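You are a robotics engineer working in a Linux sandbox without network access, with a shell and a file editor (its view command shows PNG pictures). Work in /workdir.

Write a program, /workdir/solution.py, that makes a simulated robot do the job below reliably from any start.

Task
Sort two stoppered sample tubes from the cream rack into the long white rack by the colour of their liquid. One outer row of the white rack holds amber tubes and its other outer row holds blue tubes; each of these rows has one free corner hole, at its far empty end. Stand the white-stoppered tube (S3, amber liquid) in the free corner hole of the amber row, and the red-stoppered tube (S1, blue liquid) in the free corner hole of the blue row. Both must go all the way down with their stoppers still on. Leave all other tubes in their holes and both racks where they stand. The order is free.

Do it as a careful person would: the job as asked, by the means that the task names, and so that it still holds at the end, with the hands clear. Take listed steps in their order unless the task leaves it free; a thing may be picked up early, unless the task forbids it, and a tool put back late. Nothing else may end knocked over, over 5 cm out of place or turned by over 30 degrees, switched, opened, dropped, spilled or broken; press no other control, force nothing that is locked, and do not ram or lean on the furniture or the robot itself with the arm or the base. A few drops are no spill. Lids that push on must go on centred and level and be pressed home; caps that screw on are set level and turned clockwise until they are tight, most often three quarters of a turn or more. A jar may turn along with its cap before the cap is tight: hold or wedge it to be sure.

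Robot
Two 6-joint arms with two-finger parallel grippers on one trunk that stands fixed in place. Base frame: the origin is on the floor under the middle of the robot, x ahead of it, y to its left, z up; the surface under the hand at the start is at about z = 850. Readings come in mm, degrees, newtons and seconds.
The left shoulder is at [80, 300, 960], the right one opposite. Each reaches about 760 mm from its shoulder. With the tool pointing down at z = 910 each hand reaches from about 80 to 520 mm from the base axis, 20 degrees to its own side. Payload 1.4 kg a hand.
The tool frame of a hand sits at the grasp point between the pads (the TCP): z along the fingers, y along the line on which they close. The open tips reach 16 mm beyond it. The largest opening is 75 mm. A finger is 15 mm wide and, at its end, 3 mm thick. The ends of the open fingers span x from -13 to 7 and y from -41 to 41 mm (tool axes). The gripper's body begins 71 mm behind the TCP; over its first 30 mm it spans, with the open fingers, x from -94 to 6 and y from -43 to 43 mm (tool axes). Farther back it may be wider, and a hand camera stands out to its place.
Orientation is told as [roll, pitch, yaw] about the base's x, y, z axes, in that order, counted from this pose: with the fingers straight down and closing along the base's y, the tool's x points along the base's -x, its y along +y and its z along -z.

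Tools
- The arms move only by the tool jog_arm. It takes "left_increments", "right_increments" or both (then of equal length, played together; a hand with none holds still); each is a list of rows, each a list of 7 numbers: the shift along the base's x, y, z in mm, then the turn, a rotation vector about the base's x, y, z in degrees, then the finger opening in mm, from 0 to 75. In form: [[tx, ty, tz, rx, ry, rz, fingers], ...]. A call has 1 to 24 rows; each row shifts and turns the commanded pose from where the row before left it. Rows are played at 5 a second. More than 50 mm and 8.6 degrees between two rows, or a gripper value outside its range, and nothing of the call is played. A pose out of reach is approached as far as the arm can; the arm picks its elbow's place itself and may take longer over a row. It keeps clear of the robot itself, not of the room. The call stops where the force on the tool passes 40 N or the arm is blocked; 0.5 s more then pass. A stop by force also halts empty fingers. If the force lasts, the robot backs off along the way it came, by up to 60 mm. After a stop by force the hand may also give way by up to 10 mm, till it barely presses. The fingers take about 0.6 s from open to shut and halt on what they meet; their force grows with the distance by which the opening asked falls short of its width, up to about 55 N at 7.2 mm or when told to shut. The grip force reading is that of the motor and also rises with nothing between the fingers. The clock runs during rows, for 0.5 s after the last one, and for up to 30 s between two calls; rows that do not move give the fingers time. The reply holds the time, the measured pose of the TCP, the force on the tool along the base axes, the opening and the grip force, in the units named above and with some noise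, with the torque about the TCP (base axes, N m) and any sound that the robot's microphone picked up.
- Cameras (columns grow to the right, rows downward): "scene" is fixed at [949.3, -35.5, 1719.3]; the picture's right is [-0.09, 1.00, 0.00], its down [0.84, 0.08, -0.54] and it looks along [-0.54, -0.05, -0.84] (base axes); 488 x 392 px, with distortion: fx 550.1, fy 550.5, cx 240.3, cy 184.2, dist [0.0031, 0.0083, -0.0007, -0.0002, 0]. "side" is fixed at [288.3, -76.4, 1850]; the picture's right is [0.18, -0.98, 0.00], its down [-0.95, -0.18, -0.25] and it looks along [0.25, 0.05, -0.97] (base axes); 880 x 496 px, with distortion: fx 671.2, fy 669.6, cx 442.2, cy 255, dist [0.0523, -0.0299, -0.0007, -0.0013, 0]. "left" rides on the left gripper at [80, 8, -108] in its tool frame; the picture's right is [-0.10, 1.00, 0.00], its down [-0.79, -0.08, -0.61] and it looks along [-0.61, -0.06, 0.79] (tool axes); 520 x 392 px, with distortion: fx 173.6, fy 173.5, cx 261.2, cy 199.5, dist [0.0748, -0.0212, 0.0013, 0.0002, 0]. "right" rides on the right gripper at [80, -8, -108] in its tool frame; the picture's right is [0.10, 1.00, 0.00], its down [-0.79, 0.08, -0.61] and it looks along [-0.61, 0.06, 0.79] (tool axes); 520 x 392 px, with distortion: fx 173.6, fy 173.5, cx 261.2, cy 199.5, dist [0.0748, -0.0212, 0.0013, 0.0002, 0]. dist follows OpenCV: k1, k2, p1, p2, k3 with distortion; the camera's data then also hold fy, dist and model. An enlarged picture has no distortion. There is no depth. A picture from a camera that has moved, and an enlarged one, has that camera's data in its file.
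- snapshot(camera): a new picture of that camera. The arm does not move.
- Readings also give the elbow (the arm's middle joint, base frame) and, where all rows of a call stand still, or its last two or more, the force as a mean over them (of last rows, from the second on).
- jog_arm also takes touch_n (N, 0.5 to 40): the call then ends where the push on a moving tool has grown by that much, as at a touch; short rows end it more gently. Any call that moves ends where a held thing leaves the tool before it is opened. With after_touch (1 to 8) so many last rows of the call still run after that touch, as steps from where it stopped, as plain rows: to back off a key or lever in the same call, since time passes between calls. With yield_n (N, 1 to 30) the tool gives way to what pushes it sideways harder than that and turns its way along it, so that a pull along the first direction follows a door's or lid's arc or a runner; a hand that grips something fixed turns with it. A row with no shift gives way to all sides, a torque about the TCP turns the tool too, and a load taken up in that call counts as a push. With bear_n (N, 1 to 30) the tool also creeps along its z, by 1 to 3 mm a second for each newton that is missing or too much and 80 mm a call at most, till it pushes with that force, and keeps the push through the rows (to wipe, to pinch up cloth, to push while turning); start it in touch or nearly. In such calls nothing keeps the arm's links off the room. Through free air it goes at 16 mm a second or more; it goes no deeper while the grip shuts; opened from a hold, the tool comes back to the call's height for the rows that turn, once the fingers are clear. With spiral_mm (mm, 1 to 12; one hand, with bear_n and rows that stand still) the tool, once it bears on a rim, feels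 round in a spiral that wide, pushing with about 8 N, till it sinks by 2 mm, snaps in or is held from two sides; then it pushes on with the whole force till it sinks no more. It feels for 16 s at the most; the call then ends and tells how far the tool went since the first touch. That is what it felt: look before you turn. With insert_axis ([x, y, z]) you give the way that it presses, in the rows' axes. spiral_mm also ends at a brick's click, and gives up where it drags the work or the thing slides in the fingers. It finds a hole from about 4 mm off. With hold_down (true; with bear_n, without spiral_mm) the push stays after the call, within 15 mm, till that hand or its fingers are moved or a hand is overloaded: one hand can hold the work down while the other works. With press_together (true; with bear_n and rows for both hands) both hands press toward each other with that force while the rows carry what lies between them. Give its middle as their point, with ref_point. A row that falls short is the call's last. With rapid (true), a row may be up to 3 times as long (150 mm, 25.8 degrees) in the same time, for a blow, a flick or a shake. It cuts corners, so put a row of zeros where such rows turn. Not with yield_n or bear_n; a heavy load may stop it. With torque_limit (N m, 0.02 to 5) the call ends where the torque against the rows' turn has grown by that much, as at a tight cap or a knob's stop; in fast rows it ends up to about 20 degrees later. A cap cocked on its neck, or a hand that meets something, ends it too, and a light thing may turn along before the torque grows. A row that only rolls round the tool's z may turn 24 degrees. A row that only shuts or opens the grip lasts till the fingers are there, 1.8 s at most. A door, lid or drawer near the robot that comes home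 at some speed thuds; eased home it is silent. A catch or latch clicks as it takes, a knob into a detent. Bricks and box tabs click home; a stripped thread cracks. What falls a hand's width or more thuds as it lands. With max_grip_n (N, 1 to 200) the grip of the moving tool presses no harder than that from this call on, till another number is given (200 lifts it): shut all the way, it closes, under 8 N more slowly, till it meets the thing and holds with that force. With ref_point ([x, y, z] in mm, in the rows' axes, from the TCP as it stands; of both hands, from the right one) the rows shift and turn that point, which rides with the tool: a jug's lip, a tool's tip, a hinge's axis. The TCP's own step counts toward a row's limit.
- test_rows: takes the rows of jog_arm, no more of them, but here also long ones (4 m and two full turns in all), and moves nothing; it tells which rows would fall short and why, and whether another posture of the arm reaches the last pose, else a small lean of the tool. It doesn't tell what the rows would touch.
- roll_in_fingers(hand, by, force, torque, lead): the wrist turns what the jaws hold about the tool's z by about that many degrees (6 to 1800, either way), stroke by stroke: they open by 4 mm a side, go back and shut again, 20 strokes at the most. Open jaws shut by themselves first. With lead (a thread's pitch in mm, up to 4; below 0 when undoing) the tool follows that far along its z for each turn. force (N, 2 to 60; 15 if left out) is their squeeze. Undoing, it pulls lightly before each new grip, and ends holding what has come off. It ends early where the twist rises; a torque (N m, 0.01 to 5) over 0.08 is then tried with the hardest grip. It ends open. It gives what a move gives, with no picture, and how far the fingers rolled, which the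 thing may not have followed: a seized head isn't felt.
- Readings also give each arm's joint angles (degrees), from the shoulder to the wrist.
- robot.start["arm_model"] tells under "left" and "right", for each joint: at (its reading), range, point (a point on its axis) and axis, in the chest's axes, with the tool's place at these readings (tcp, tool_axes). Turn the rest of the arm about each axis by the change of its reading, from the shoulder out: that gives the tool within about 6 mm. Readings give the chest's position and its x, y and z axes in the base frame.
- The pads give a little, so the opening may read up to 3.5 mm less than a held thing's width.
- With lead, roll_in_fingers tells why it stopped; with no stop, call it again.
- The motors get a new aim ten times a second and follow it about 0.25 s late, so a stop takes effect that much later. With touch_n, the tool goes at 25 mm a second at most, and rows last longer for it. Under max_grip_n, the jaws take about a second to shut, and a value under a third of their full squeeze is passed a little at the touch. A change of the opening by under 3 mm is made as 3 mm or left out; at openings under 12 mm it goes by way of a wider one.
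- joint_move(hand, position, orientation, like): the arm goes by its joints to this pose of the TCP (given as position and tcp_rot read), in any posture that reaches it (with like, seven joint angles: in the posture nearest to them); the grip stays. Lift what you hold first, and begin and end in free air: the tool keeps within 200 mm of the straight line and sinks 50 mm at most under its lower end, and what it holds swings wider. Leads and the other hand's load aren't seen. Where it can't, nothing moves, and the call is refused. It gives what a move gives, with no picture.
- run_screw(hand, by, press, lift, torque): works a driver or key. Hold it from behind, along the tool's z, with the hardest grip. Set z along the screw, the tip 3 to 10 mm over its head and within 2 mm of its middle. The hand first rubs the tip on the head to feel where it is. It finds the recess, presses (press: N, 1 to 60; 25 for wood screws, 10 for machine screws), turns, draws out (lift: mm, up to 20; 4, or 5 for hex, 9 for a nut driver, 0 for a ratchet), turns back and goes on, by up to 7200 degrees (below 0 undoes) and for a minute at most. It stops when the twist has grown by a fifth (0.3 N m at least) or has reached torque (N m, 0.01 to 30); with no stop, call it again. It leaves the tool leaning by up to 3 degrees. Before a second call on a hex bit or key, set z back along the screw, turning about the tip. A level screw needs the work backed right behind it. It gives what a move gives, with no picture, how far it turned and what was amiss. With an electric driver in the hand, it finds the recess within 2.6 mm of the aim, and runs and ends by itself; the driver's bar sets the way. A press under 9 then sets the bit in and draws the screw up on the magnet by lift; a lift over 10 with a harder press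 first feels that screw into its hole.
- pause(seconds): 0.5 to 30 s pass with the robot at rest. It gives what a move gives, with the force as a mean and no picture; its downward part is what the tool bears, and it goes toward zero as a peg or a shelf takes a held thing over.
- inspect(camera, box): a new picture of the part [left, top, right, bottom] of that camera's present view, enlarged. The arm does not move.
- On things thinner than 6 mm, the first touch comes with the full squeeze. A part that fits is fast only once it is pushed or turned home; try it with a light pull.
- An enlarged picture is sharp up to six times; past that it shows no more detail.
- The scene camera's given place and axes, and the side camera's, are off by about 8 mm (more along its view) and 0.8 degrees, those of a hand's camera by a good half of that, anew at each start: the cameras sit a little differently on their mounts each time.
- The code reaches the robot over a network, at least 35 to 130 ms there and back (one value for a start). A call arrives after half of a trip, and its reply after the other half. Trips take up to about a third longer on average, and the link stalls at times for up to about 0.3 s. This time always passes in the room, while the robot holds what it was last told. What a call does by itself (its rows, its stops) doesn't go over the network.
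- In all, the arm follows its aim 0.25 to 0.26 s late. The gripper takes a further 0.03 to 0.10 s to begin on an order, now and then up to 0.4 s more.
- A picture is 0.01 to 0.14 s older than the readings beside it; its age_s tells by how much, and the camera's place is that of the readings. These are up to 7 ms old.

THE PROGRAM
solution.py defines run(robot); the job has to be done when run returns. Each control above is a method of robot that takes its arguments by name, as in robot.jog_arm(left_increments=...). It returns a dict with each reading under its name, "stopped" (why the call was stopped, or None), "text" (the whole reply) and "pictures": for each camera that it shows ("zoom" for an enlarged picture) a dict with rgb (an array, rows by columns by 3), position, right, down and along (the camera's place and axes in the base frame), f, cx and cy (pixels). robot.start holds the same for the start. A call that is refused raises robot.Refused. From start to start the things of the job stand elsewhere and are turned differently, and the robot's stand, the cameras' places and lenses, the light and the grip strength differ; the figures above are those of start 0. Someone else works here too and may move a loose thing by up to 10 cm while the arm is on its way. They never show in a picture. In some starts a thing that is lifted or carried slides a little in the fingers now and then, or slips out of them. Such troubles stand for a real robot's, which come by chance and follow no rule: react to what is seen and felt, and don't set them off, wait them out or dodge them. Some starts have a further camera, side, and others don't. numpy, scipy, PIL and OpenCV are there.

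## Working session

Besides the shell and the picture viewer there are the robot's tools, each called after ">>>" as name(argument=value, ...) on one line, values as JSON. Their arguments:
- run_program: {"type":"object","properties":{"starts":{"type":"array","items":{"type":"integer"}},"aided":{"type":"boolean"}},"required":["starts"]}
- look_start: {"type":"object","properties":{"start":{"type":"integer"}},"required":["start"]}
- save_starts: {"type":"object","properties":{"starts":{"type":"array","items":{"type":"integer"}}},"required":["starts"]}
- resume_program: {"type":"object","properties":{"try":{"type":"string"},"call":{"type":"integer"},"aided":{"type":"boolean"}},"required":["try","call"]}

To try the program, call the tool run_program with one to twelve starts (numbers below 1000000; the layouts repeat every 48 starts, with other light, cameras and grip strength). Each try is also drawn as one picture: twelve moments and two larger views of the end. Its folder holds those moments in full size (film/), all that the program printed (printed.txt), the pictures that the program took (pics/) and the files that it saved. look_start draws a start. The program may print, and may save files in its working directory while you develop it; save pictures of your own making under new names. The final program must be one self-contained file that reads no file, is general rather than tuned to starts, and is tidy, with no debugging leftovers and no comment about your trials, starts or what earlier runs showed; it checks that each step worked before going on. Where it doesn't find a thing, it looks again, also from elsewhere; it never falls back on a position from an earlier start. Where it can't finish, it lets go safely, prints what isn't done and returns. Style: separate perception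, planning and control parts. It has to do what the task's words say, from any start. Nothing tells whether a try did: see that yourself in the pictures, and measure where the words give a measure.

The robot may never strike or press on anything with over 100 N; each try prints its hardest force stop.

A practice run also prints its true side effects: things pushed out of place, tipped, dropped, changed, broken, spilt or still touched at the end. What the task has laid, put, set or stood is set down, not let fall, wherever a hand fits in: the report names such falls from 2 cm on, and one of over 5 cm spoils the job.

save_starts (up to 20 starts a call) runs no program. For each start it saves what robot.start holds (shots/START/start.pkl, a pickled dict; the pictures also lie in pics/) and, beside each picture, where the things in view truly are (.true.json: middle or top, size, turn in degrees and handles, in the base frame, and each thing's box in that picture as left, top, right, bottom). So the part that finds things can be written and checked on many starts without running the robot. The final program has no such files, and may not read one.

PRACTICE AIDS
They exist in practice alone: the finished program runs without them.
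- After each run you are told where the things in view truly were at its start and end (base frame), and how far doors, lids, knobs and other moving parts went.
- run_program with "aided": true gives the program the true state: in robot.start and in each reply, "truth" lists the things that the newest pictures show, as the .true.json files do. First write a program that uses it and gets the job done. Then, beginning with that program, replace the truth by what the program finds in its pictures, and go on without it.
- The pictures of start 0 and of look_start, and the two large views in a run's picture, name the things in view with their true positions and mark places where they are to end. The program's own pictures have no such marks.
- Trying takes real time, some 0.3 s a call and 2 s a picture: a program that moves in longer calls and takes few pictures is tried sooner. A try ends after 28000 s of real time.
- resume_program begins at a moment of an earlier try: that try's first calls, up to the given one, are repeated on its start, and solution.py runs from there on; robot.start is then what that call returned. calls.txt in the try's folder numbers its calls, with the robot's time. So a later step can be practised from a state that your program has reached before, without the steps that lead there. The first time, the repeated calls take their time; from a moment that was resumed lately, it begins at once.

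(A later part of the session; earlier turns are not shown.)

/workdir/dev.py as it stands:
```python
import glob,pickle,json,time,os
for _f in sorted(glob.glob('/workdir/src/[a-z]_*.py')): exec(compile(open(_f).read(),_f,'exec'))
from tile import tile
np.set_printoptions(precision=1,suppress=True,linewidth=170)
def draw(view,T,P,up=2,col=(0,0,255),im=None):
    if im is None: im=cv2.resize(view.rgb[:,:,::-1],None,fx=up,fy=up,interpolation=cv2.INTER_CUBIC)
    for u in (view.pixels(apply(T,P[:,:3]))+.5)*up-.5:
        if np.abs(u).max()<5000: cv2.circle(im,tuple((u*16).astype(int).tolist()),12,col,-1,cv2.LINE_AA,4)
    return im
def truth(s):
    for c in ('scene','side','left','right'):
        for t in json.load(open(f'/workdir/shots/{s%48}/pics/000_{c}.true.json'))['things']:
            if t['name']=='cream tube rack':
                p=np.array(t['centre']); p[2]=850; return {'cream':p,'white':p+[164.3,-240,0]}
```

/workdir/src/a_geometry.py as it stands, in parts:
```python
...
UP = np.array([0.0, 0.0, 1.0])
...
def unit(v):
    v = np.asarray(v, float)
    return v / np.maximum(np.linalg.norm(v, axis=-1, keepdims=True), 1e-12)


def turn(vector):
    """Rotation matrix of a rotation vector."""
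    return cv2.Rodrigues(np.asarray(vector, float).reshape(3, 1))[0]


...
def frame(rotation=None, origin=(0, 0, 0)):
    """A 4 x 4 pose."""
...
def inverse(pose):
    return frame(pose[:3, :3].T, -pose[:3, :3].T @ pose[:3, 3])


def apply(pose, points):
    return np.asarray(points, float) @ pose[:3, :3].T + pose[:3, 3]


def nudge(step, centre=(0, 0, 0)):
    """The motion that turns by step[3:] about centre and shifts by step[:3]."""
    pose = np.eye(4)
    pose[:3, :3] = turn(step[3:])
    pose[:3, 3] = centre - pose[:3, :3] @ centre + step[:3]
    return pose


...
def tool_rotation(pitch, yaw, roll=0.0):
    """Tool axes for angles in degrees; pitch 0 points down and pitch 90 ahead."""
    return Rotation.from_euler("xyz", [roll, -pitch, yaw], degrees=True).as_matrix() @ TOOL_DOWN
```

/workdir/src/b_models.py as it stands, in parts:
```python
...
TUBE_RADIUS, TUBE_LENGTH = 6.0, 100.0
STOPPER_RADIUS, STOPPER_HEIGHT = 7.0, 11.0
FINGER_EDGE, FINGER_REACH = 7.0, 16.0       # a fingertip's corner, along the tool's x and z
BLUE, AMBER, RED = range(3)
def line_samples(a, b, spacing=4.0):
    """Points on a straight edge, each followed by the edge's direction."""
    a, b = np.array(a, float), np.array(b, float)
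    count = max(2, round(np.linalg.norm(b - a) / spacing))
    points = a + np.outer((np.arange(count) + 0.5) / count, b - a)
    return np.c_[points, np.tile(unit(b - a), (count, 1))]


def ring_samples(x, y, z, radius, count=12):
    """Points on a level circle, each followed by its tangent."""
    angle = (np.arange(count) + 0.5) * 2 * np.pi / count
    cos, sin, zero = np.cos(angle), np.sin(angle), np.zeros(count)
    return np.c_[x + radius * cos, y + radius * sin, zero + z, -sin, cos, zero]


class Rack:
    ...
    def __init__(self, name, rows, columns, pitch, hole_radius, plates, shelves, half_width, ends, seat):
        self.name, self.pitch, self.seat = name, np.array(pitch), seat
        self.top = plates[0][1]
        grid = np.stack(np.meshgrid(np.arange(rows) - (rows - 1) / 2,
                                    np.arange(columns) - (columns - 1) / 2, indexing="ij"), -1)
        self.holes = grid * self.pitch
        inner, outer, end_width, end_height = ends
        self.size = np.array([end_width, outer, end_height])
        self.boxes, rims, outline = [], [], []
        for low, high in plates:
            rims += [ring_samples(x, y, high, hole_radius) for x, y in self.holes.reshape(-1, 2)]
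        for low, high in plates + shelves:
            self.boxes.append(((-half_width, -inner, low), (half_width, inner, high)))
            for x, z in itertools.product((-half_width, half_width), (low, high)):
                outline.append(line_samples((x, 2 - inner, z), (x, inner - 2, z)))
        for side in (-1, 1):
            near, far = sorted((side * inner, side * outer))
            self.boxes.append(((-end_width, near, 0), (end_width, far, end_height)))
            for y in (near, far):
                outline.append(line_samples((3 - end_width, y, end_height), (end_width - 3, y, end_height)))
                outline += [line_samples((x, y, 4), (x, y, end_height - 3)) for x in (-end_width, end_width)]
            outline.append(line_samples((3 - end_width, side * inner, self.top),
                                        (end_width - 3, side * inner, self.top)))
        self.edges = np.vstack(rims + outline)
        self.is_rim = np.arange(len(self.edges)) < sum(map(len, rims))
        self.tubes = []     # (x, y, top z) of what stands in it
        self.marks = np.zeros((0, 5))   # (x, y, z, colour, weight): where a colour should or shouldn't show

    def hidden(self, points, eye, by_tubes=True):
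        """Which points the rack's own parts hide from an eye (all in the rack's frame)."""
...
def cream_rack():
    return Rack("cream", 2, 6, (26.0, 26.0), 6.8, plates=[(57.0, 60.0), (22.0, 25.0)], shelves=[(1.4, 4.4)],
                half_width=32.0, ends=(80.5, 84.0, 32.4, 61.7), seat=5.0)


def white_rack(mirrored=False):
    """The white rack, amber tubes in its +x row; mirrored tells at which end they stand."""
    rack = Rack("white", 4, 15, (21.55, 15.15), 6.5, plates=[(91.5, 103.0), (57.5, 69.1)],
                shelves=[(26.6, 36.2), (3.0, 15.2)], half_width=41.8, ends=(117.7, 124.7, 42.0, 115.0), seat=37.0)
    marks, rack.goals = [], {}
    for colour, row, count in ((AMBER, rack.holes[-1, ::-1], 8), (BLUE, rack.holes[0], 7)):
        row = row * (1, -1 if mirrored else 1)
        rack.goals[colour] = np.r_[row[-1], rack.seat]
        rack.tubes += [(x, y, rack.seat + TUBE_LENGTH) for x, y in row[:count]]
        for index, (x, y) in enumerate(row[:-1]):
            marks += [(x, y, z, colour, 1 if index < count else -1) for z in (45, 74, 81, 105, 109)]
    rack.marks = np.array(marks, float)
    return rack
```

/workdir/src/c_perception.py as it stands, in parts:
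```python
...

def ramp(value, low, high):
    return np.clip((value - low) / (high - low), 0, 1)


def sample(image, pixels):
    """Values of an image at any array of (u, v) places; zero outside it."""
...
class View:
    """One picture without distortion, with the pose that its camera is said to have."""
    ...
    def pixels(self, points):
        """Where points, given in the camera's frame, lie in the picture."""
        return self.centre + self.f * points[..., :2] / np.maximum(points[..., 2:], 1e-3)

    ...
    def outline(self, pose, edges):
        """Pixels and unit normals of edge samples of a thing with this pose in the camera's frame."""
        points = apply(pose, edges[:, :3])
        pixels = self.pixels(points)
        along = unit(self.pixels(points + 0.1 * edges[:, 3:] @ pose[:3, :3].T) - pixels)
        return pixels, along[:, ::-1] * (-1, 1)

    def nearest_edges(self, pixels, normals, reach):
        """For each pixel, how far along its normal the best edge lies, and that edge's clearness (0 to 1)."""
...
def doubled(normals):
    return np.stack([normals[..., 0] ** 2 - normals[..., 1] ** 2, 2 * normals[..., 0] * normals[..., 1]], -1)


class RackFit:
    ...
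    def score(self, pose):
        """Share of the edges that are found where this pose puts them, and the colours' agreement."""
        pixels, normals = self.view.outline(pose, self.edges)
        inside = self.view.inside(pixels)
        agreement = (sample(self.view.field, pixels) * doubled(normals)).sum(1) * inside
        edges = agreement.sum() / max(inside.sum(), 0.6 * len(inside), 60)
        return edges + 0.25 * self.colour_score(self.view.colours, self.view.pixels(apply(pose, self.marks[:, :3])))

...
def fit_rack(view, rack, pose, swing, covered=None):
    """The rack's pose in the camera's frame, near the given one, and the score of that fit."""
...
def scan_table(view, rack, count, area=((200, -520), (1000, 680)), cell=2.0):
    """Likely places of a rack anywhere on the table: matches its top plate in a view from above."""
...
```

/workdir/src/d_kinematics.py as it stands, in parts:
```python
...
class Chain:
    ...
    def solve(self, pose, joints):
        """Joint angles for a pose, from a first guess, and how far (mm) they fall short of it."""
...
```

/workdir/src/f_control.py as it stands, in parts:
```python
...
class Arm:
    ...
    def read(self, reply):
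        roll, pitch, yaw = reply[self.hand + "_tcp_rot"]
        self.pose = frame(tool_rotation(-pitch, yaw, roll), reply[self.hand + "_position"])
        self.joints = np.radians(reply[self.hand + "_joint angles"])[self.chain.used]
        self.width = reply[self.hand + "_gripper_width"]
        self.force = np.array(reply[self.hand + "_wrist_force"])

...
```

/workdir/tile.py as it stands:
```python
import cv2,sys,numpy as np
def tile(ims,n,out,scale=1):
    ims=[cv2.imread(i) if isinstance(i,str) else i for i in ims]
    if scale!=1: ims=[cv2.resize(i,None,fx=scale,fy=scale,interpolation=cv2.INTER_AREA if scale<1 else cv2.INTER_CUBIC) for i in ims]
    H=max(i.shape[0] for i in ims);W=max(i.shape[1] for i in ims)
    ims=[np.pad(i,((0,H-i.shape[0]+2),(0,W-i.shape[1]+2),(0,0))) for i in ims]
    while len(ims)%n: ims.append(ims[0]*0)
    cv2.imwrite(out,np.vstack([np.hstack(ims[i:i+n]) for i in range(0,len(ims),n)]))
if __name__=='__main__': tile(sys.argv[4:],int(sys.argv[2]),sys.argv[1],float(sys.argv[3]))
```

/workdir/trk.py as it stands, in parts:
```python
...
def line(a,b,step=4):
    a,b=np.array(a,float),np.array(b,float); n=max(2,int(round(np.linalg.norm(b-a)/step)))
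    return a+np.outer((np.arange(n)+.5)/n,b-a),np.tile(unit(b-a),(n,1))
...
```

View /workdir/v/a.png

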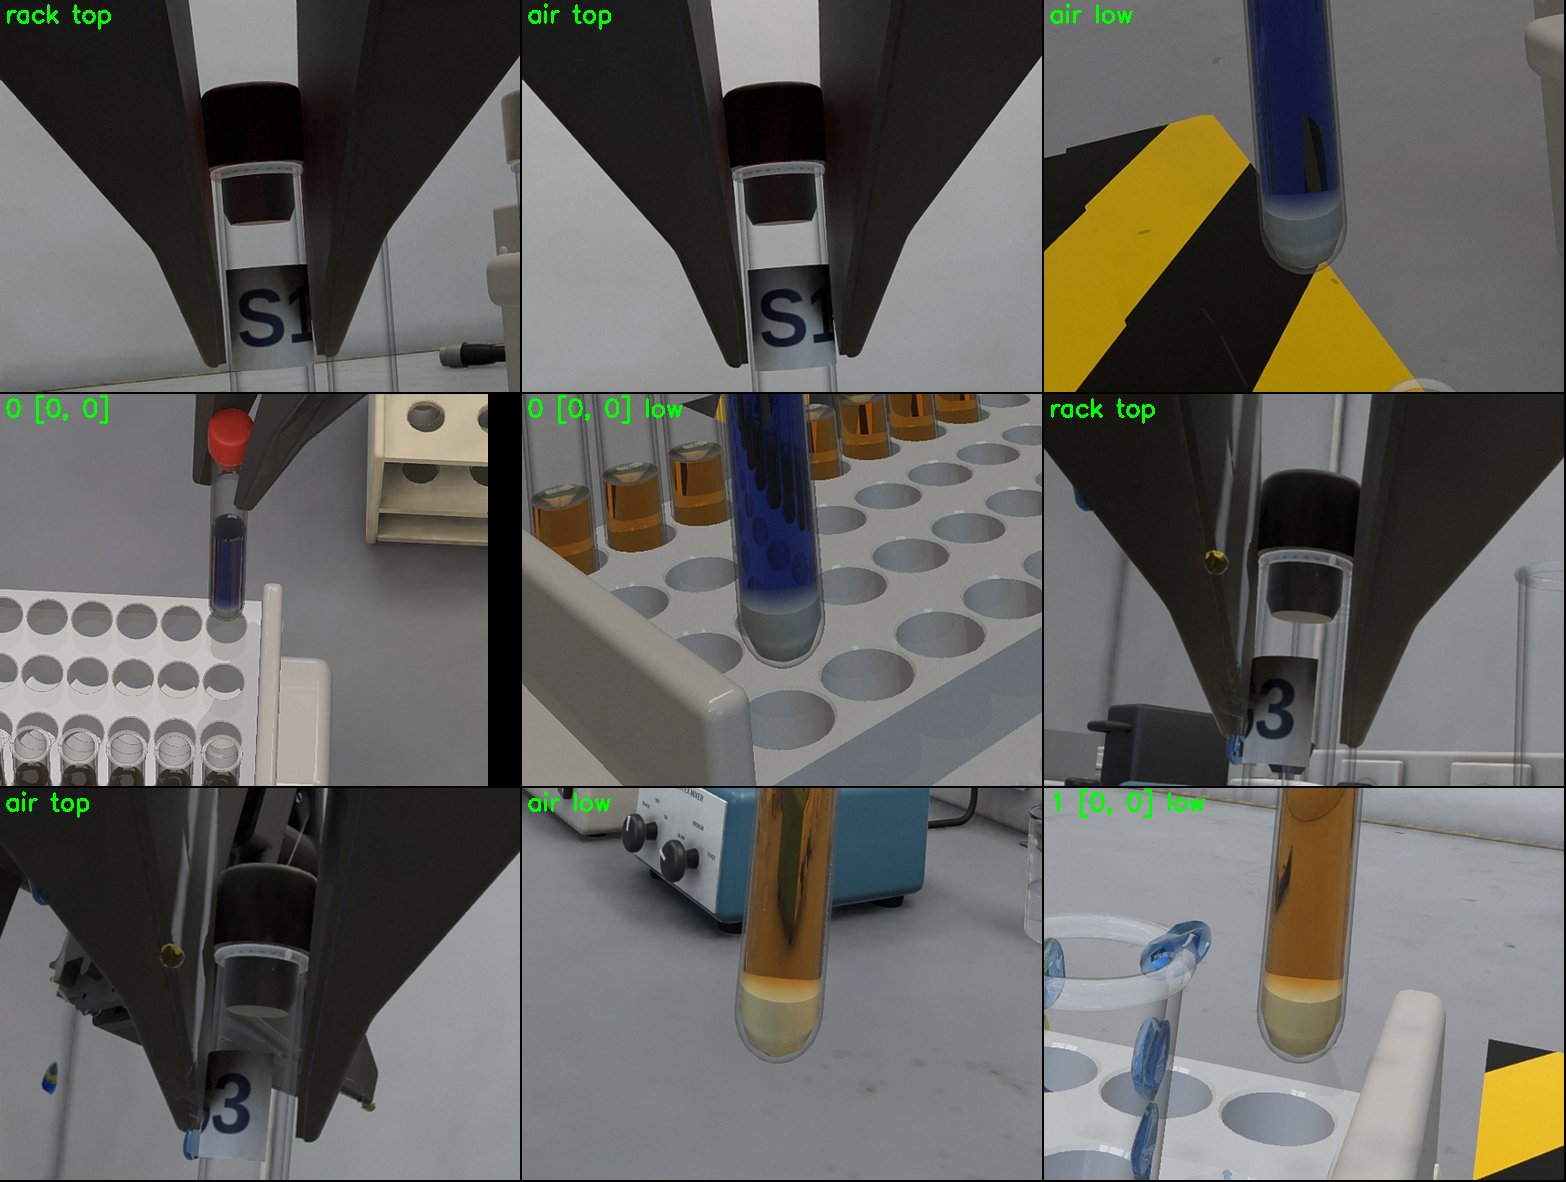

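```bash
cd /workdir; cat > t9.py <<'E'
from dev import *
o=pickle.load(open('runs/012_start9/out.pkl','rb'))
ims=[]
def rect(x,T,z0,z1,r=0,k=10):
    v=View(x[2]); eye=inverse(T)[:3,3]; e=unit(eye*(1,1,0)); s=np.cross(UP,e)
    a=np.arange(-9,9,1/k); z=np.arange(z1,z0,-1/k)
    P=a[None,:,None]*s+z[:,None,None]*UP+(np.sqrt(np.maximum(r*r-a*a,0)))[None,:,None]*e
    im=np.ascontiguousarray(sample(v.rgb,v.pixels(apply(T,P)))[:,:,::-1]); im=(255*(im/255.)**.6).astype(np.uint8)
    for zz in range(int(z0)//5*5+5,int(z1),5):
        y=int((z1-zz)*k); cv2.line(im,(0,y),(14,y),(0,255,0)); cv2.putText(im,str(zz),(0,y-2),0,.35,(0,255,0))
    for aa in (-6,-5,0,5,6): cv2.line(im,(int((aa+9)*k),0),(int((aa+9)*k),10),(0,255,0))
    return im
for hand in ('left','right'):
    g={x[0]:x for x in o if x[1]==hand}
    for r in (0,5.5):
        T=inverse(g['air top'][4])@g['air top'][7]
        ims.append(np.vstack([rect(g['air top'],T,68,115,r),rect(g['air all'],T,45,60,r),rect(g['air low'],T,-5,25,r)]))
tile(ims,4,'v/a.png')
E
python3 t9.py
```

```text
(no output)
```

View /workdir/v/a.png

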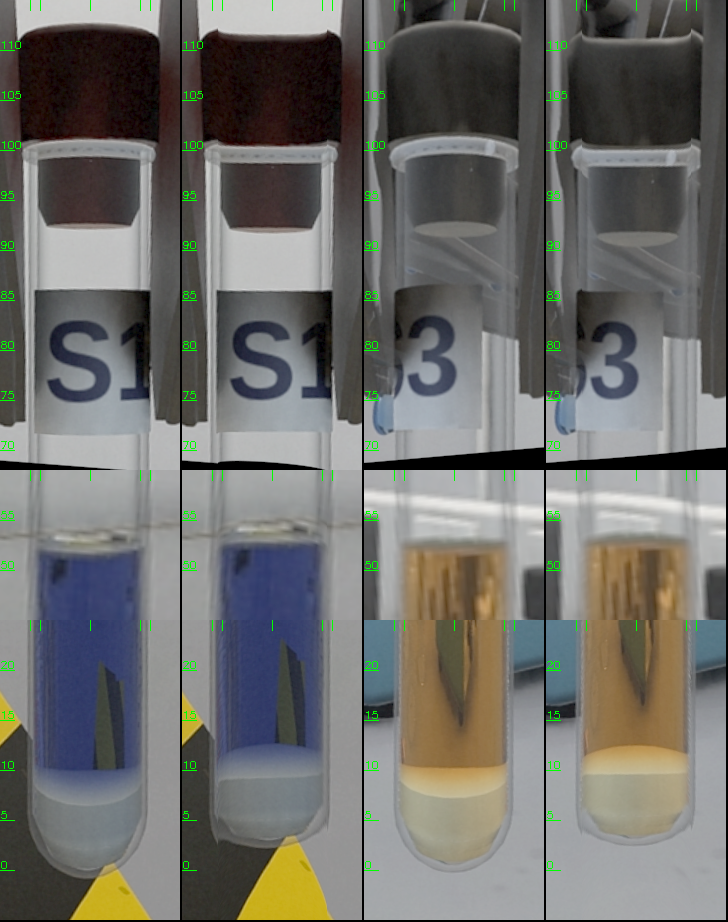

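```bash
cd /workdir; cat >> src/b_models.py <<'E'


def tube_edges(eye):
    """The edges that a stoppered tube shows to an eye, in its own frame: z along it from its bottom."""
    front = unit(eye * (1, 1, 0))
    side = np.cross(UP, front)
    edges = []
    for radius, low, high, spacing in ((5.2, 8, 51, 2.5), (6.0, 6, 71, 5.0), (5.05, 95.5, 98.5, 1.0),
                                       (STOPPER_RADIUS, 101, 110, 1.5)):
        edges += [line_samples(x * side + low * UP, x * side + high * UP, spacing) for x in (-radius, radius)]
    for radius, z in ((5.2, 9.5), (5.2, 52.5), (6.05, 72.0), (6.05, 86.0), (4.1, 92.3), (6.7, 100.3), (6.5, 111.0)):
        ring = ring_samples(0, 0, z, radius, 28)
        far_side = (z > 110 and eye[2] > z) or (90 < z < 95 and eye[2] < z)
        edges.append(ring[ring[:, :3] @ front * (-1 if far_side else 1) > 0.6 * radius])
    down = np.cross(side, unit(eye - TUBE_RADIUS * UP))
    angle = np.linspace(-1.2, 1.2, 13)[:, None]
    for radius in (TUBE_RADIUS, 5.15):
        edges.append(np.c_[TUBE_RADIUS * UP + radius * (np.cos(angle) * down + np.sin(angle) * side),
                           np.cos(angle) * side - np.sin(angle) * down])
    return np.vstack(edges)


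def liquid_marks(eye):
    """Points (x, y, z, weight) where the liquid's colour should, or shouldn't, show to an eye."""
    front = unit(eye * (1, 1, 0))
    side = np.cross(UP, front)
    marks = [(*(x * side + z * UP), weight) for z in range(18, 48, 3)
             for x, weight in ((-7, -1), (-4, 1), (0, 1), (4, 1), (7, -1))]
    marks += [(*(5 * front + x * side + z * UP), weight) for x in (-2, 0, 2)
              for z, weight in ((6, -1), (8, -1), (16, 1), (48, 1), (50, 1), (62, -1))]
    return np.array(marks)
E
cat >> src/c_perception.py <<'E'


class TubeFit:
    """Fits a stoppered tube to several pictures.

    Each sight is a view with its camera's pose; all poses are in one frame. The spread tells how far the
    tube may be off along and about the axes of the pivot, a pose in that frame.
    """

    def __init__(self, sights, colour, pose, pivot, spread, hidden=None):
        self.colour, self.start, self.pivot, self.spread = colour, pose, pivot, np.asarray(spread, float)
        self.sights = []
        for view, camera in sights:
            eye = apply(inverse(pose), camera[:3, 3])
            edges, marks = tube_edges(eye), liquid_marks(eye)
            if hidden is not None:
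                edges, marks = (part[~hidden(apply(pose, part[:, :3]), camera[:3, 3])] for part in (edges, marks))
            self.sights.append((view, inverse(camera), edges, marks, view.f / np.linalg.norm(eye - 50 * UP)))

    def pose(self, step):
        return self.pivot @ nudge(step) @ inverse(self.pivot) @ self.start

    def scores(self, steps, blur=0.0):
        """How well edges and colour agree with the pictures after each of these steps (blur in mm)."""
        spins = Rotation.from_rotvec(steps[:, 3:]).as_matrix().astype(np.float32)
        local = inverse(self.pivot) @ self.start
        edge_sum, edge_count, colour_sum, colour_count = 0.0, 0.0, 0.0, 0.0
        for view, to_camera, edges, marks, scale in self.sights:
            field, colours = view.field, np.ascontiguousarray(view.colours[..., self.colour])
            if blur:
                field, colours = (cv2.GaussianBlur(image, (0, 0), blur * scale) for image in (field, colours))
                field *= np.sqrt(max(blur * scale, 1))
            points = apply(local, np.r_[edges[:, :3], marks[:, :3]]) @ spins.transpose(0, 2, 1) + steps[:, None, :3]
            pixels = view.pixels(apply(to_camera @ self.pivot, points))
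            inside = view.inside(pixels)
            wanted = doubled(view.outline(to_camera @ self.start, edges)[1])
            edge_sum += ((sample(field, pixels[:, :len(edges)]) * wanted).sum(-1) * inside[:, :len(edges)]).sum(1)
            colour_sum += sample(colours, pixels[:, len(edges):]) @ marks[:, 3]
            edge_count += inside[:, :len(edges)].sum(1).mean()
            colour_count += (inside[:, len(edges):] @ (marks[:, 3] > 0).astype(float)).mean()
        return edge_sum / max(edge_count, 30), colour_sum / max(colour_count, 15)

    def merit(self, steps, blur=0.0):
        edges, colour = self.scores(steps, blur)
        return edges + 0.4 * colour - 0.004 * ((steps / self.spread) ** 2).sum(1)

    def refine(self, step, reaches):
        """Pulls the tube's edges onto those of the pictures."""
        prior = np.diag(1 / self.spread ** 2)
        for reach in reaches:
            pose, rows, gaps, trust = self.pose(step), [], [], []
            for view, to_camera, edges, _, scale in self.sights:
                pixels, normals = view.outline(to_camera @ pose, edges)
                gap, clearness = view.nearest_edges(pixels, normals, max(reach * scale, 1.0))
                points = apply(to_camera @ pose, edges[:, :3])
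                slope = np.c_[normals, -(normals * points[:, :2] / points[:, 2:]).sum(1)] * view.f / points[:, 2:]
                slope = slope @ (to_camera @ self.pivot)[:3, :3] / scale
                arms = apply(inverse(self.pivot) @ pose, edges[:, :3]) - step[:3]
                rows.append(np.c_[slope, np.cross(arms, slope)])
                gaps.append(gap / scale)
                trust.append(clearness / (0.3 ** 2 + (1.5 / scale) ** 2 + reach ** 2))
            jacobian, gaps, trust = np.vstack(rows), np.concatenate(gaps), np.concatenate(trust)
            change = np.zeros(6)
            for width in (reach, reach / 1.5, reach / 2):
                weights = trust / (1 + ((gaps - jacobian @ change) / width) ** 2)
                information = jacobian.T @ (jacobian * weights[:, None]) + prior
                change = np.linalg.solve(information, jacobian.T @ (weights * gaps) - prior @ step)
            step = step + change
        return step

    def best(self):
        """The tube's pose, with the scores of its edges and of its colour."""
        dice = np.random.default_rng(0)
        steps, spread = np.zeros((1, 6)), self.spread
        for blur, kept in ((1.6, 30), (1.0, 20), (0.6, 12), (0.4, 6)):
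            steps = np.r_[steps, steps[dice.integers(len(steps), size=900)] + dice.normal(size=(900, 6)) * spread]
            steps = steps[np.argsort(-self.merit(steps, blur))[:kept]]
            spread = np.minimum(self.spread, blur * np.repeat([0.9, 0.016], 3))
        steps = np.array([self.refine(step, (1.0, 0.7, 0.5, 0.4, 0.3)) for step in (np.zeros(6), *steps)])
        step = steps[self.merit(steps).argmax()]
        return self.pose(step), *(float(score[0]) for score in self.scores(step[None]))
E
cat > t10.py <<'E'
from dev import *
o=pickle.load(open('runs/012_start9/out.pkl','rb')); white=white_rack(); W=frame(None,truth(9)['white'])
ims=[]; rng=np.random.default_rng(1)
for hand,colour in (('left',BLUE),('right',AMBER)):
    g={x[0]:x for x in o if x[1]==hand}; sc={x[0]:x for x in o if x[1]=='scene'}
    for tag in ('rack','air',f'{colour} [0, 0]',f'{colour} [0, -2]',f'{colour} [0, 2]','1 [2.5, 0]'):
        if tag+' top' not in g: continue
        x=g[tag+' top']; held=x[7]; mount=x[4]; line=f'{hand} {tag:10}'
        for use in (('all',),('top','low'),('top','low','all')):
          for k in range(2):
            pivot=held@frame(held[:3,:3].T@tool_rotation(55 if hand=='left' else 62,0).T,[0,0,85])
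            sp=np.array([2,1,6,.03,.08,.001])
            start=pivot@nudge(rng.normal(size=6)*sp*k*[.3,1,1,1,1,1])@inverse(pivot)@held; t=time.time()
            T,e,c=TubeFit([(View(g[f'{tag} {u}'][2]),mount) for u in use],colour,start,pivot,sp).best()
            d=lambda z:apply(inverse(pivot)@T,z*UP)-apply(inverse(pivot)@held,z*UP)
            line+=f'\n    {use} {e:.2f} {c:.2f} tip {d(0)} top {d(100)} {time.time()-t:.1f}s'
        print(line)
        if tag[0] in 'a01' and len(ims)<12:
          for u in ('top','low'):
            v=View(g[f'{tag} {u}'][2]); ims.append(draw(v,inverse(mount)@T,tube_edges(apply(inverse(T),mount[:3,3])),up=1)[::-1,::-1][:,130:390])
tile(ims,6,'v/a.png')
E
python3 t10.py
```

```text
left rack      
    ('all',) 0.73 0.50 tip [-0.1  0.2 -0. ] top [-0.5  0.1 -0. ] 0.2s
    ('all',) 0.73 0.50 tip [-0.1  0.2 -0. ] top [-0.7  0.1 -0. ] 0.2s
    ('top', 'low') 0.77 0.66 tip [0.2 0.2 0. ] top [-1.1  0.2  0. ] 0.3s
    ('top', 'low') 0.77 0.66 tip [0.1 0.2 0. ] top [-1.   0.2  0. ] 0.3s
    ('top', 'low', 'all') 0.75 0.56 tip [0.1 0.2 0. ] top [-1.1  0.2  0. ] 0.5s
    ('top', 'low', 'all') 0.74 0.56 tip [0.1 0.2 0. ] top [-0.8  0.1  0. ] 0.5s
left air       
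    ('all',) 0.92 0.97 tip [ 2.  -0.   0.1] top [-0.7  0.1  0.1] 0.1s
    ('all',) 0.92 0.97 tip [1.8 0.  0.1] top [-0.6  0.1  0.1] 0.1s
    ('top', 'low') 0.91 1.03 tip [0.1 0.3 0. ] top [-1.1  0.2  0. ] 0.3s
    ('top', 'low') 0.92 1.03 tip [0.1 0.3 0. ] top [-1.   0.2  0. ] 0.3s
    ('top', 'low', 'all') 0.91 0.99 tip [0.1 0.3 0. ] top [-0.9  0.2  0. ] 0.5s
    ('top', 'low', 'all') 0.91 0.99 tip [0.  0.3 0. ] top [-0.7  0.2  0. ] 0.5s
left 0 [0, 0]  
    ('all',) 0.88 0.85 tip [1.9 0.2 0.1] top [-0.8  0.1  0. ] 0.2s
    ('all',) 0.88 0.84 tip [2.1 0.2 0.1] top [-0.8  0.1  0. ] 0.2s
    ('top', 'low') 0.91 0.72 tip [0.1 0.3 0. ] top [-1.   0.2 -0. ] 0.3s
    ('top', 'low') 0.90 0.72 tip [ 0.   0.3 -0. ] top [-0.9  0.2 -0. ] 0.3s
    ('top', 'low', 'all') 0.88 0.81 tip [0.  0.3 0. ] top [-0.9  0.2 -0. ] 0.5s
    ('top', 'low', 'all') 0.88 0.81 tip [0.1 0.3 0. ] top [-1.   0.2 -0. ] 0.5s
left 0 [0, -2] 
    ('all',) 0.90 0.87 tip [3.9 0.2 0.2] top [-0.7  0.1  0.1] 0.1s
    ('all',) 0.89 0.87 tip [3.9 0.3 0.2] top [-0.8  0.1  0. ] 0.1s
    ('top', 'low') 0.91 0.74 tip [2.1 0.4 0. ] top [-1.1  0.2 -0. ] 0.4s
    ('top', 'low') 0.90 0.74 tip [2.1 0.4 0. ] top [-1.3  0.2 -0. ] 0.4s
    ('top', 'low', 'all') 0.89 0.83 tip [2.  0.4 0. ] top [-0.9  0.2 -0. ] 0.5s
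    ('top', 'low', 'all') 0.89 0.83 tip [2.1 0.4 0. ] top [-0.7  0.2 -0. ] 0.5s
right rack      
    ('all',) 0.54 0.51 tip [-0.2 -0.1 -0.2] top [ 0.4  0.1 -0.2] 0.1s
    ('all',) 0.48 0.59 tip [12.2 -0.2  1.4] top [-0.3  0.1  0.6] 0.1s
    ('top', 'low') 0.61 0.59 tip [ 0.1 -0.  -0.1] top [ 0.7  0.5 -0.1] 0.3s
    ('top', 'low') 0.61 0.58 tip [-0.2 -0.  -0.1] top [ 0.7  0.5 -0.1] 0.3s
    ('top', 'low', 'all') 0.56 0.54 tip [ 0.  -0.  -0.1] top [ 0.8  0.5 -0.1] 0.5s
    ('top', 'low', 'all') 0.56 0.54 tip [-0.  -0.1 -0.1] top [ 0.7  0.5 -0.1] 0.5s
right air       
    ('all',) 0.80 0.46 tip [ 1.1 -0.  -0.2] top [-0.3  0.1 -0.2] 0.2s
    ('all',) 0.79 0.46 tip [ 1.3 -0.  -0.3] top [-1.   0.1 -0.3] 0.2s
    ('top', 'low') 0.83 0.44 tip [ 1.   0.1 -0.1] top [ 1.3  0.5 -0.1] 0.3s
    ('top', 'low') 0.82 0.44 tip [ 1.   0.1 -0.1] top [ 1.6  0.5 -0.1] 0.3s
    ('top', 'low', 'all') 0.82 0.45 tip [ 0.9  0.  -0.1] top [ 1.3  0.5 -0.1] 0.5s
    ('top', 'low', 'all') 0.81 0.45 tip [ 1.   0.  -0.1] top [ 0.7  0.4 -0.1] 0.5s
right 1 [0, 0]  
    ('all',) 0.91 0.74 tip [ 0.8 -0.  -0.1] top [ 0.8  0.1 -0.1] 0.1s
    ('all',) 0.89 0.74 tip [ 1.5 -0.  -0.3] top [-1.2 -0.1 -0.4] 0.1s
    ('top', 'low') 0.90 0.73 tip [ 1.   0.  -0.1] top [ 1.1  0.5 -0.1] 0.3s
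    ('top', 'low') 0.89 0.73 tip [ 1.   0.1 -0.1] top [ 1.   0.5 -0.1] 0.3s
    ('top', 'low', 'all') 0.90 0.74 tip [ 0.9  0.  -0. ] top [ 1.2  0.5 -0. ] 0.5s
    ('top', 'low', 'all') 0.90 0.74 tip [ 1.   0.  -0.1] top [ 1.1  0.5 -0.1] 0.5s
right 1 [0, 2]  
    ('all',) 0.90 0.74 tip [ 5.5 -0.3 -0. ] top [ 0.2  0.  -0.2] 0.1s
    ('all',) 0.86 0.75 tip [ 8.6 -0.1  0.3] top [-1.5 -0.2 -0.2] 0.2s
    ('top', 'low') 0.88 0.77 tip [ 6.  -0.1  0.1] top [ 1.2  0.5 -0.1] 0.3s
    ('top', 'low') 0.55 0.84 tip [23.5  1.7 -7.4] top [ -0.   -0.7 -10.2] 0.3s
    ('top', 'low', 'all') 0.89 0.75 tip [ 6.  -0.1  0.1] top [ 1.2  0.5 -0.1] 0.4s
    ('top', 'low', 'all') 0.89 0.75 tip [ 6.  -0.1  0.1] top [ 1.2  0.5 -0.1] 0.4s
right 1 [2.5, 0]
    ('all',) 0.90 0.75 tip [ 0.2 -0.6 -0. ] top [ 0.9  0.  -0. ] 0.1s
    ('all',) 0.90 0.75 tip [-0.9 -0.6  0.4] top [2.8 0.1 0.3] 0.1s
    ('top', 'low') 0.91 0.73 tip [ 0.4 -0.5 -0.1] top [ 1.1  0.5 -0.1] 0.4s
    ('top', 'low') 0.90 0.72 tip [ 0.4 -0.5 -0.1] top [ 1.2  0.5 -0.1] 0.3s
    ('top', 'low', 'all') 0.90 0.74 tip [ 0.3 -0.5 -0. ] top [ 1.2  0.4 -0.1] 0.5s
    ('top', 'low', 'all') 0.90 0.74 tip [ 0.4 -0.5 -0.1] top [ 1.1  0.5 -0.1] 0.5s
```

View /workdir/v/a.png

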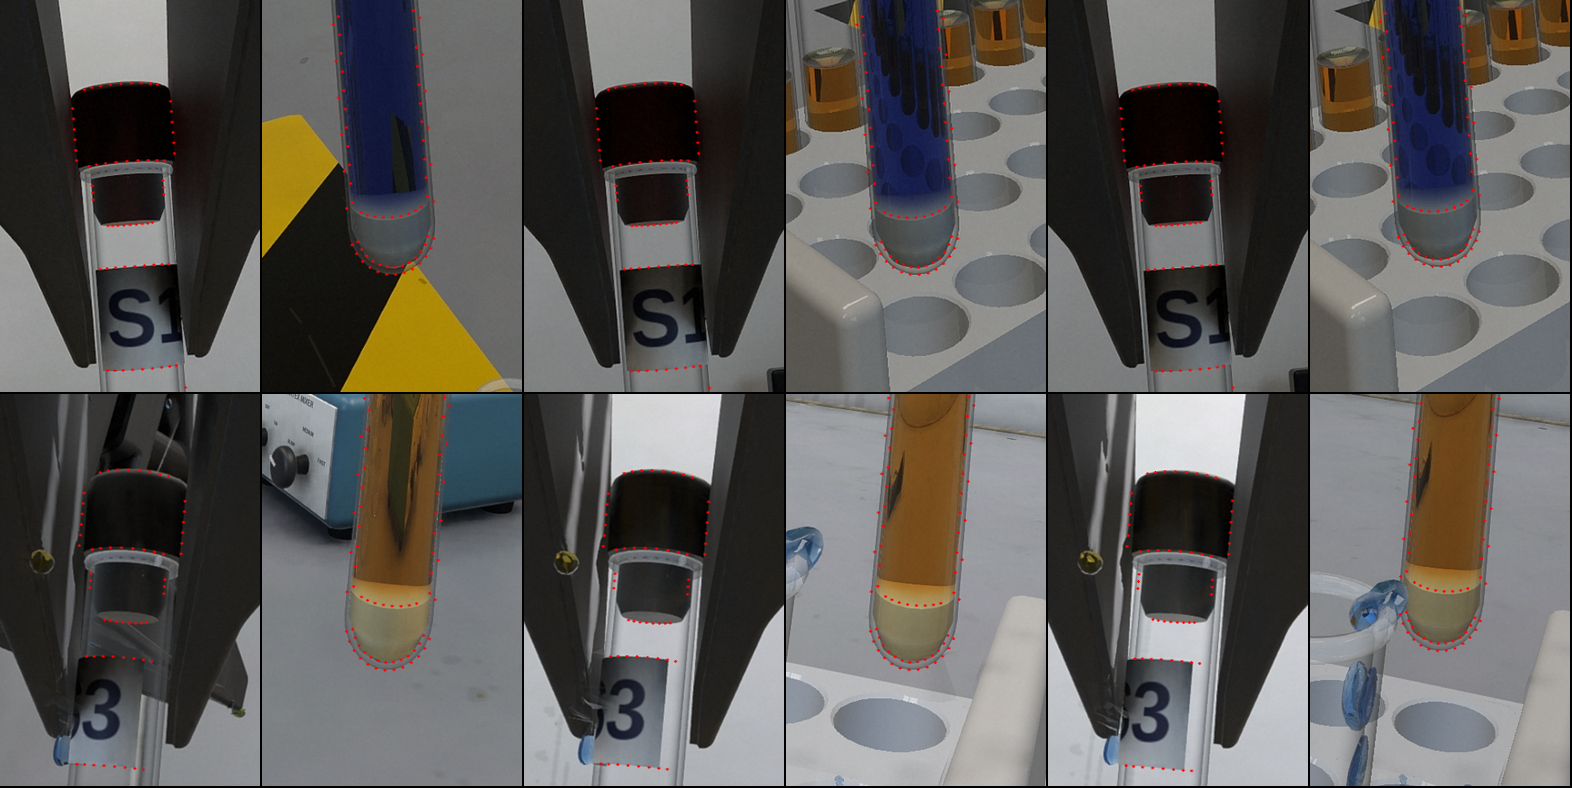

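```bash
cd /workdir; python3 - <<'E'
s=open('src/b_models.py').read()
s=s.replace('''        self.tubes = []     # (x, y, top z) of what stands in it
''','''        self.corners = np.array(list(itertools.product(*zip(self.size * (-1, -1, 0), self.size))))
        self.blocks = [((0, 0), (end_width, inner), self.top)]      # (middle, half size, top) of its solid parts
        self.blocks += [((0, side * (inner + outer) / 2), (end_width, (outer - inner) / 2), end_height)
                        for side in (-1, 1)]
        self.tubes = []     # (x, y, top z) of what stands in it
''')
s=s.replace('''    marks, rack.goals = [], {}
''','''    rack.blocks += [((0, side * 134), (24, 10), 111.0) for side in (-1, 1)]     # a handle, at either end
    marks, rack.goals = [], {}
''')
s=s.replace("rack.goals[colour] = np.r_[row[-1], rack.seat]","rack.goals[colour] = tuple(row[-1])")
s+='''

def gripper_points(opening, camera_y):
    """Points (tool frame) on those sides of the gripper that come near things, each with a margin to keep."""
    points = []
    for z, side in itertools.product(np.arange(FINGER_REACH, -72, -4), (-1, 1)):
        thickness = np.interp(-z, (-16, 8, 45, 71), (3, 8, 27, 30))
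        points += [(FINGER_EDGE, side * (opening / 2 + y), z, 0) for y in np.linspace(0, thickness, 5)]
        points += [(x, side * (opening / 2 + thickness), z, 0) for x in np.arange(0, 0.93 * z - 21, -6)[:6]]
    points += [(x, y, z, 2) for x, y in [(7, y) for y in range(-45, 46, 6)] + [(-10, -45), (-10, 45)]
               for z in range(-71, -102, -6)]
    points += [(x, camera_y * x / 85, -120, 9) for x in range(0, 80, 6)]
    points += [(x, camera_y + y, z, 5) for x, y, z in itertools.product((72, 86, 100), (-11, 0, 11), (-107, -120, -133))]
    return np.array(points, float)
'''
open('src/b_models.py','w').write(s)
s=open('src/c_perception.py').read()
s+='''

def hole_evidence(view, rack, pose, hole):
    """How much a hole seems to hold a tube, a stopper, and each colour (all about 0 to 1)."""
    foot = np.r_[hole, rack.seat]
    eye = inverse(pose)[:3, 3]
    tube = pose @ frame(None, foot)
    side = np.cross(UP, unit((eye - foot) * (1, 1, 0)))
    glass = [line_samples(x * side + 62 * UP, x * side + 98 * UP, 3.0) for x in (-5.7, 5.7)]
    glass += [ring_samples(0, 0, TUBE_LENGTH, 5.8, 20)]
    stopper = tube_edges(eye - foot)
    leans = [frame(turn((a, b, 0))) for a, b in itertools.product(np.linspace(-0.027, 0.027, 7), repeat=2)]
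    shapes = []
    for edges in (np.vstack(glass), stopper[stopper[:, 2] > 92]):
        outlines = (view.outline(tube @ lean, edges) for lean in leans)
        shapes.append(max((sample(view.field, pixels) * doubled(normals)).sum(1).mean() for pixels, normals in outlines))
    liquid = foot + [x * side + z * UP for x in (-3, 0, 3) for z in range(12, 52, 3)]
    liquid = liquid[~rack.hidden(liquid, eye, by_tubes=False)]
    head = foot + [x * side + z * UP for x in (-3, 0, 3) for z in (103, 106, 109)]
    blue, amber, _ = sample(view.colours, view.pixels(apply(pose, liquid))).sum(0) / max(len(liquid), 6)
    return *shapes, blue, amber, sample(view.colours, view.pixels(apply(pose, head)))[:, RED].mean()


def read_rack(view, rack, pose):
    """The holes that hold a tube, and of those the hole of each sample that is seen, by its liquid's colour."""
    holes = [tuple(hole) for hole in rack.holes.reshape(-1, 2)]
    glass, stopper, blue, amber, red = np.array([hole_evidence(view, rack, pose, hole) for hole in holes]).T
    likeness = {BLUE: stopper + 0.5 * red + 0.3 * blue, AMBER: stopper - 0.5 * red + 0.3 * amber}
    samples = {colour: holes[scores.argmax()] for colour, scores in likeness.items()
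               if scores.max() > 0.5 and (red[scores.argmax()] > 0.4) == (colour == BLUE)}
    return [hole for hole, score in zip(holes, glass) if score > 0.3 or hole in samples.values()], samples


def enlarge(robot, camera, lens, points, margin=8.0):
    """An enlarged picture of points that are given in the camera's frame; lens is any whole view of that camera."""
    pixels = np.clip(lens.pixels(points), 0, lens.size)
    low, high = pixels.min(0) - margin, pixels.max(0) + margin
    half = lens.size / 2 * np.clip(((high - low) / lens.size).max(), 1 / 6, 1)
    middle = np.clip((low + high) / 2, half, lens.size - half)
    box = [*map(float, middle - half), *map(float, middle + half)]
    return View(robot.inspect(camera=camera, box=box)["pictures"]["zoom"])


def search_rack(robot, camera, whole, models):
    """Looks for a rack all over a camera's whole view: its score, the model that fits, and its pose in the camera."""
    best = (0.0, None, None)
    for _, guess in scan_table(whole, models[0], 3):
        guess = inverse(whole.pose) @ guess
        view = enlarge(robot, camera, whole, apply(guess, models[0].corners))
        swing = 12.0 / np.linalg.norm(guess[:3, 3])
        for rack, half_turns in itertools.product(models, range(len(models))):
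            pose, score = fit_rack(view, rack, guess @ frame(turn(half_turns * np.pi * UP)), min(swing, 0.04))
            best = max(best, (score, rack, pose), key=lambda entry: entry[0])
        if best[0] > GOOD_FIT:
            break
    return best
'''
s=s.replace('''def ramp(value''','''GOOD_FIT = 0.6      # least score of a rack that is taken as seen


def ramp(value''',1)
open('src/c_perception.py','w').write(s)
E
cat > t11.py <<'E'
from dev import *
cream=cream_rack(); W=frame(None,truth(9)['cream'])
log,shots=pickle.load(open('runs/005_start9/out.pkl','rb'))
np.set_printoptions(precision=2)
for tag,cam,pic,*_ in shots:
    if tag[0]!='c' or 'dist' in pic: continue
    v=View(pic); T,s=fit_rack(v,cream,inverse(v.pose)@W,.16); t=time.time()
    print(tag,round(s,2),read_rack(v,cream,T)[1],time.time()-t); print(np.array([hole_evidence(v,cream,T,h) for h in cream.holes.reshape(-1,2)]).T)
E
python3 t11.py
```

```text
c1 0.85 {0: (np.float64(-13.0), np.float64(65.0)), 1: (np.float64(-13.0), np.float64(13.0))} 0.09512948989868164
[[ 0.69  0.09 -0.    0.46  0.3   0.5  -0.06  0.13  0.73  0.15  0.4   0.27]
 [ 0.42  0.33  0.17  0.68  0.13  0.88  0.06  0.02  0.23  0.11 -0.07  0.09]
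 [ 0.    0.    0.    0.    0.    0.5   0.    0.    0.    0.    0.    0.  ]
 [ 0.    0.    0.    0.78  0.    0.    0.    0.    0.    0.    0.    0.  ]
 [ 0.    0.    0.    0.    0.    1.    0.    0.    0.    0.    0.    0.  ]]
c2 0.83 {0: (np.float64(-13.0), np.float64(65.0)), 1: (np.float64(-13.0), np.float64(13.0))} 0.09922671318054199
[[0.7  0.16 0.3  0.54 0.01 0.5  0.17 0.21 0.74 0.28 0.69 0.01]
 [0.15 0.23 0.38 0.6  0.05 0.53 0.04 0.23 0.19 0.2  0.21 0.09]
 [0.   0.   0.   0.   0.   0.   0.   0.   0.   0.   0.   0.  ]
 [0.   0.   0.   0.   0.   0.   0.   0.   0.   0.   0.   0.  ]
 [0.   0.   0.   0.   0.06 0.66 0.   0.   0.   0.   0.   0.  ]]
c3 0.88 {0: (np.float64(-13.0), np.float64(65.0)), 1: (np.float64(-13.0), np.float64(13.0))} 0.10124087333679199
[[ 0.61  0.1   0.15  0.47  0.27  0.61 -0.    0.19  0.54  0.15  0.85  0.06]
 [ 0.18  0.18  0.23  0.63  0.24  0.78  0.33  0.37  0.19  0.07  0.18  0.1 ]
 [ 0.    0.    0.    0.    0.    0.1   0.    0.    0.    0.    0.    0.  ]
 [ 0.    0.    0.    0.15  0.    0.    0.    0.    0.    0.    0.    0.  ]
 [ 0.    0.    0.    0.    0.    0.95  0.    0.    0.    0.    0.    0.  ]]
c4 0.79 {0: (np.float64(-13.0), np.float64(65.0)), 1: (np.float64(-13.0), np.float64(13.0))} 0.09778714179992676
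[[ 0.48  0.08  0.09  0.59  0.23  0.51  0.16  0.14  0.74  0.37  0.66  0.01]
 [ 0.45  0.13  0.01  0.74  0.13  0.86 -0.04  0.14  0.17  0.09 -0.   -0.02]
 [ 0.    0.    0.    0.    0.    0.65  0.    0.    0.    0.    0.    0.  ]
 [ 0.    0.    0.    0.8   0.    0.    0.    0.    0.    0.    0.    0.  ]
 [ 0.    0.    0.    0.    0.    1.    0.    0.    0.    0.    0.    0.15]]
```

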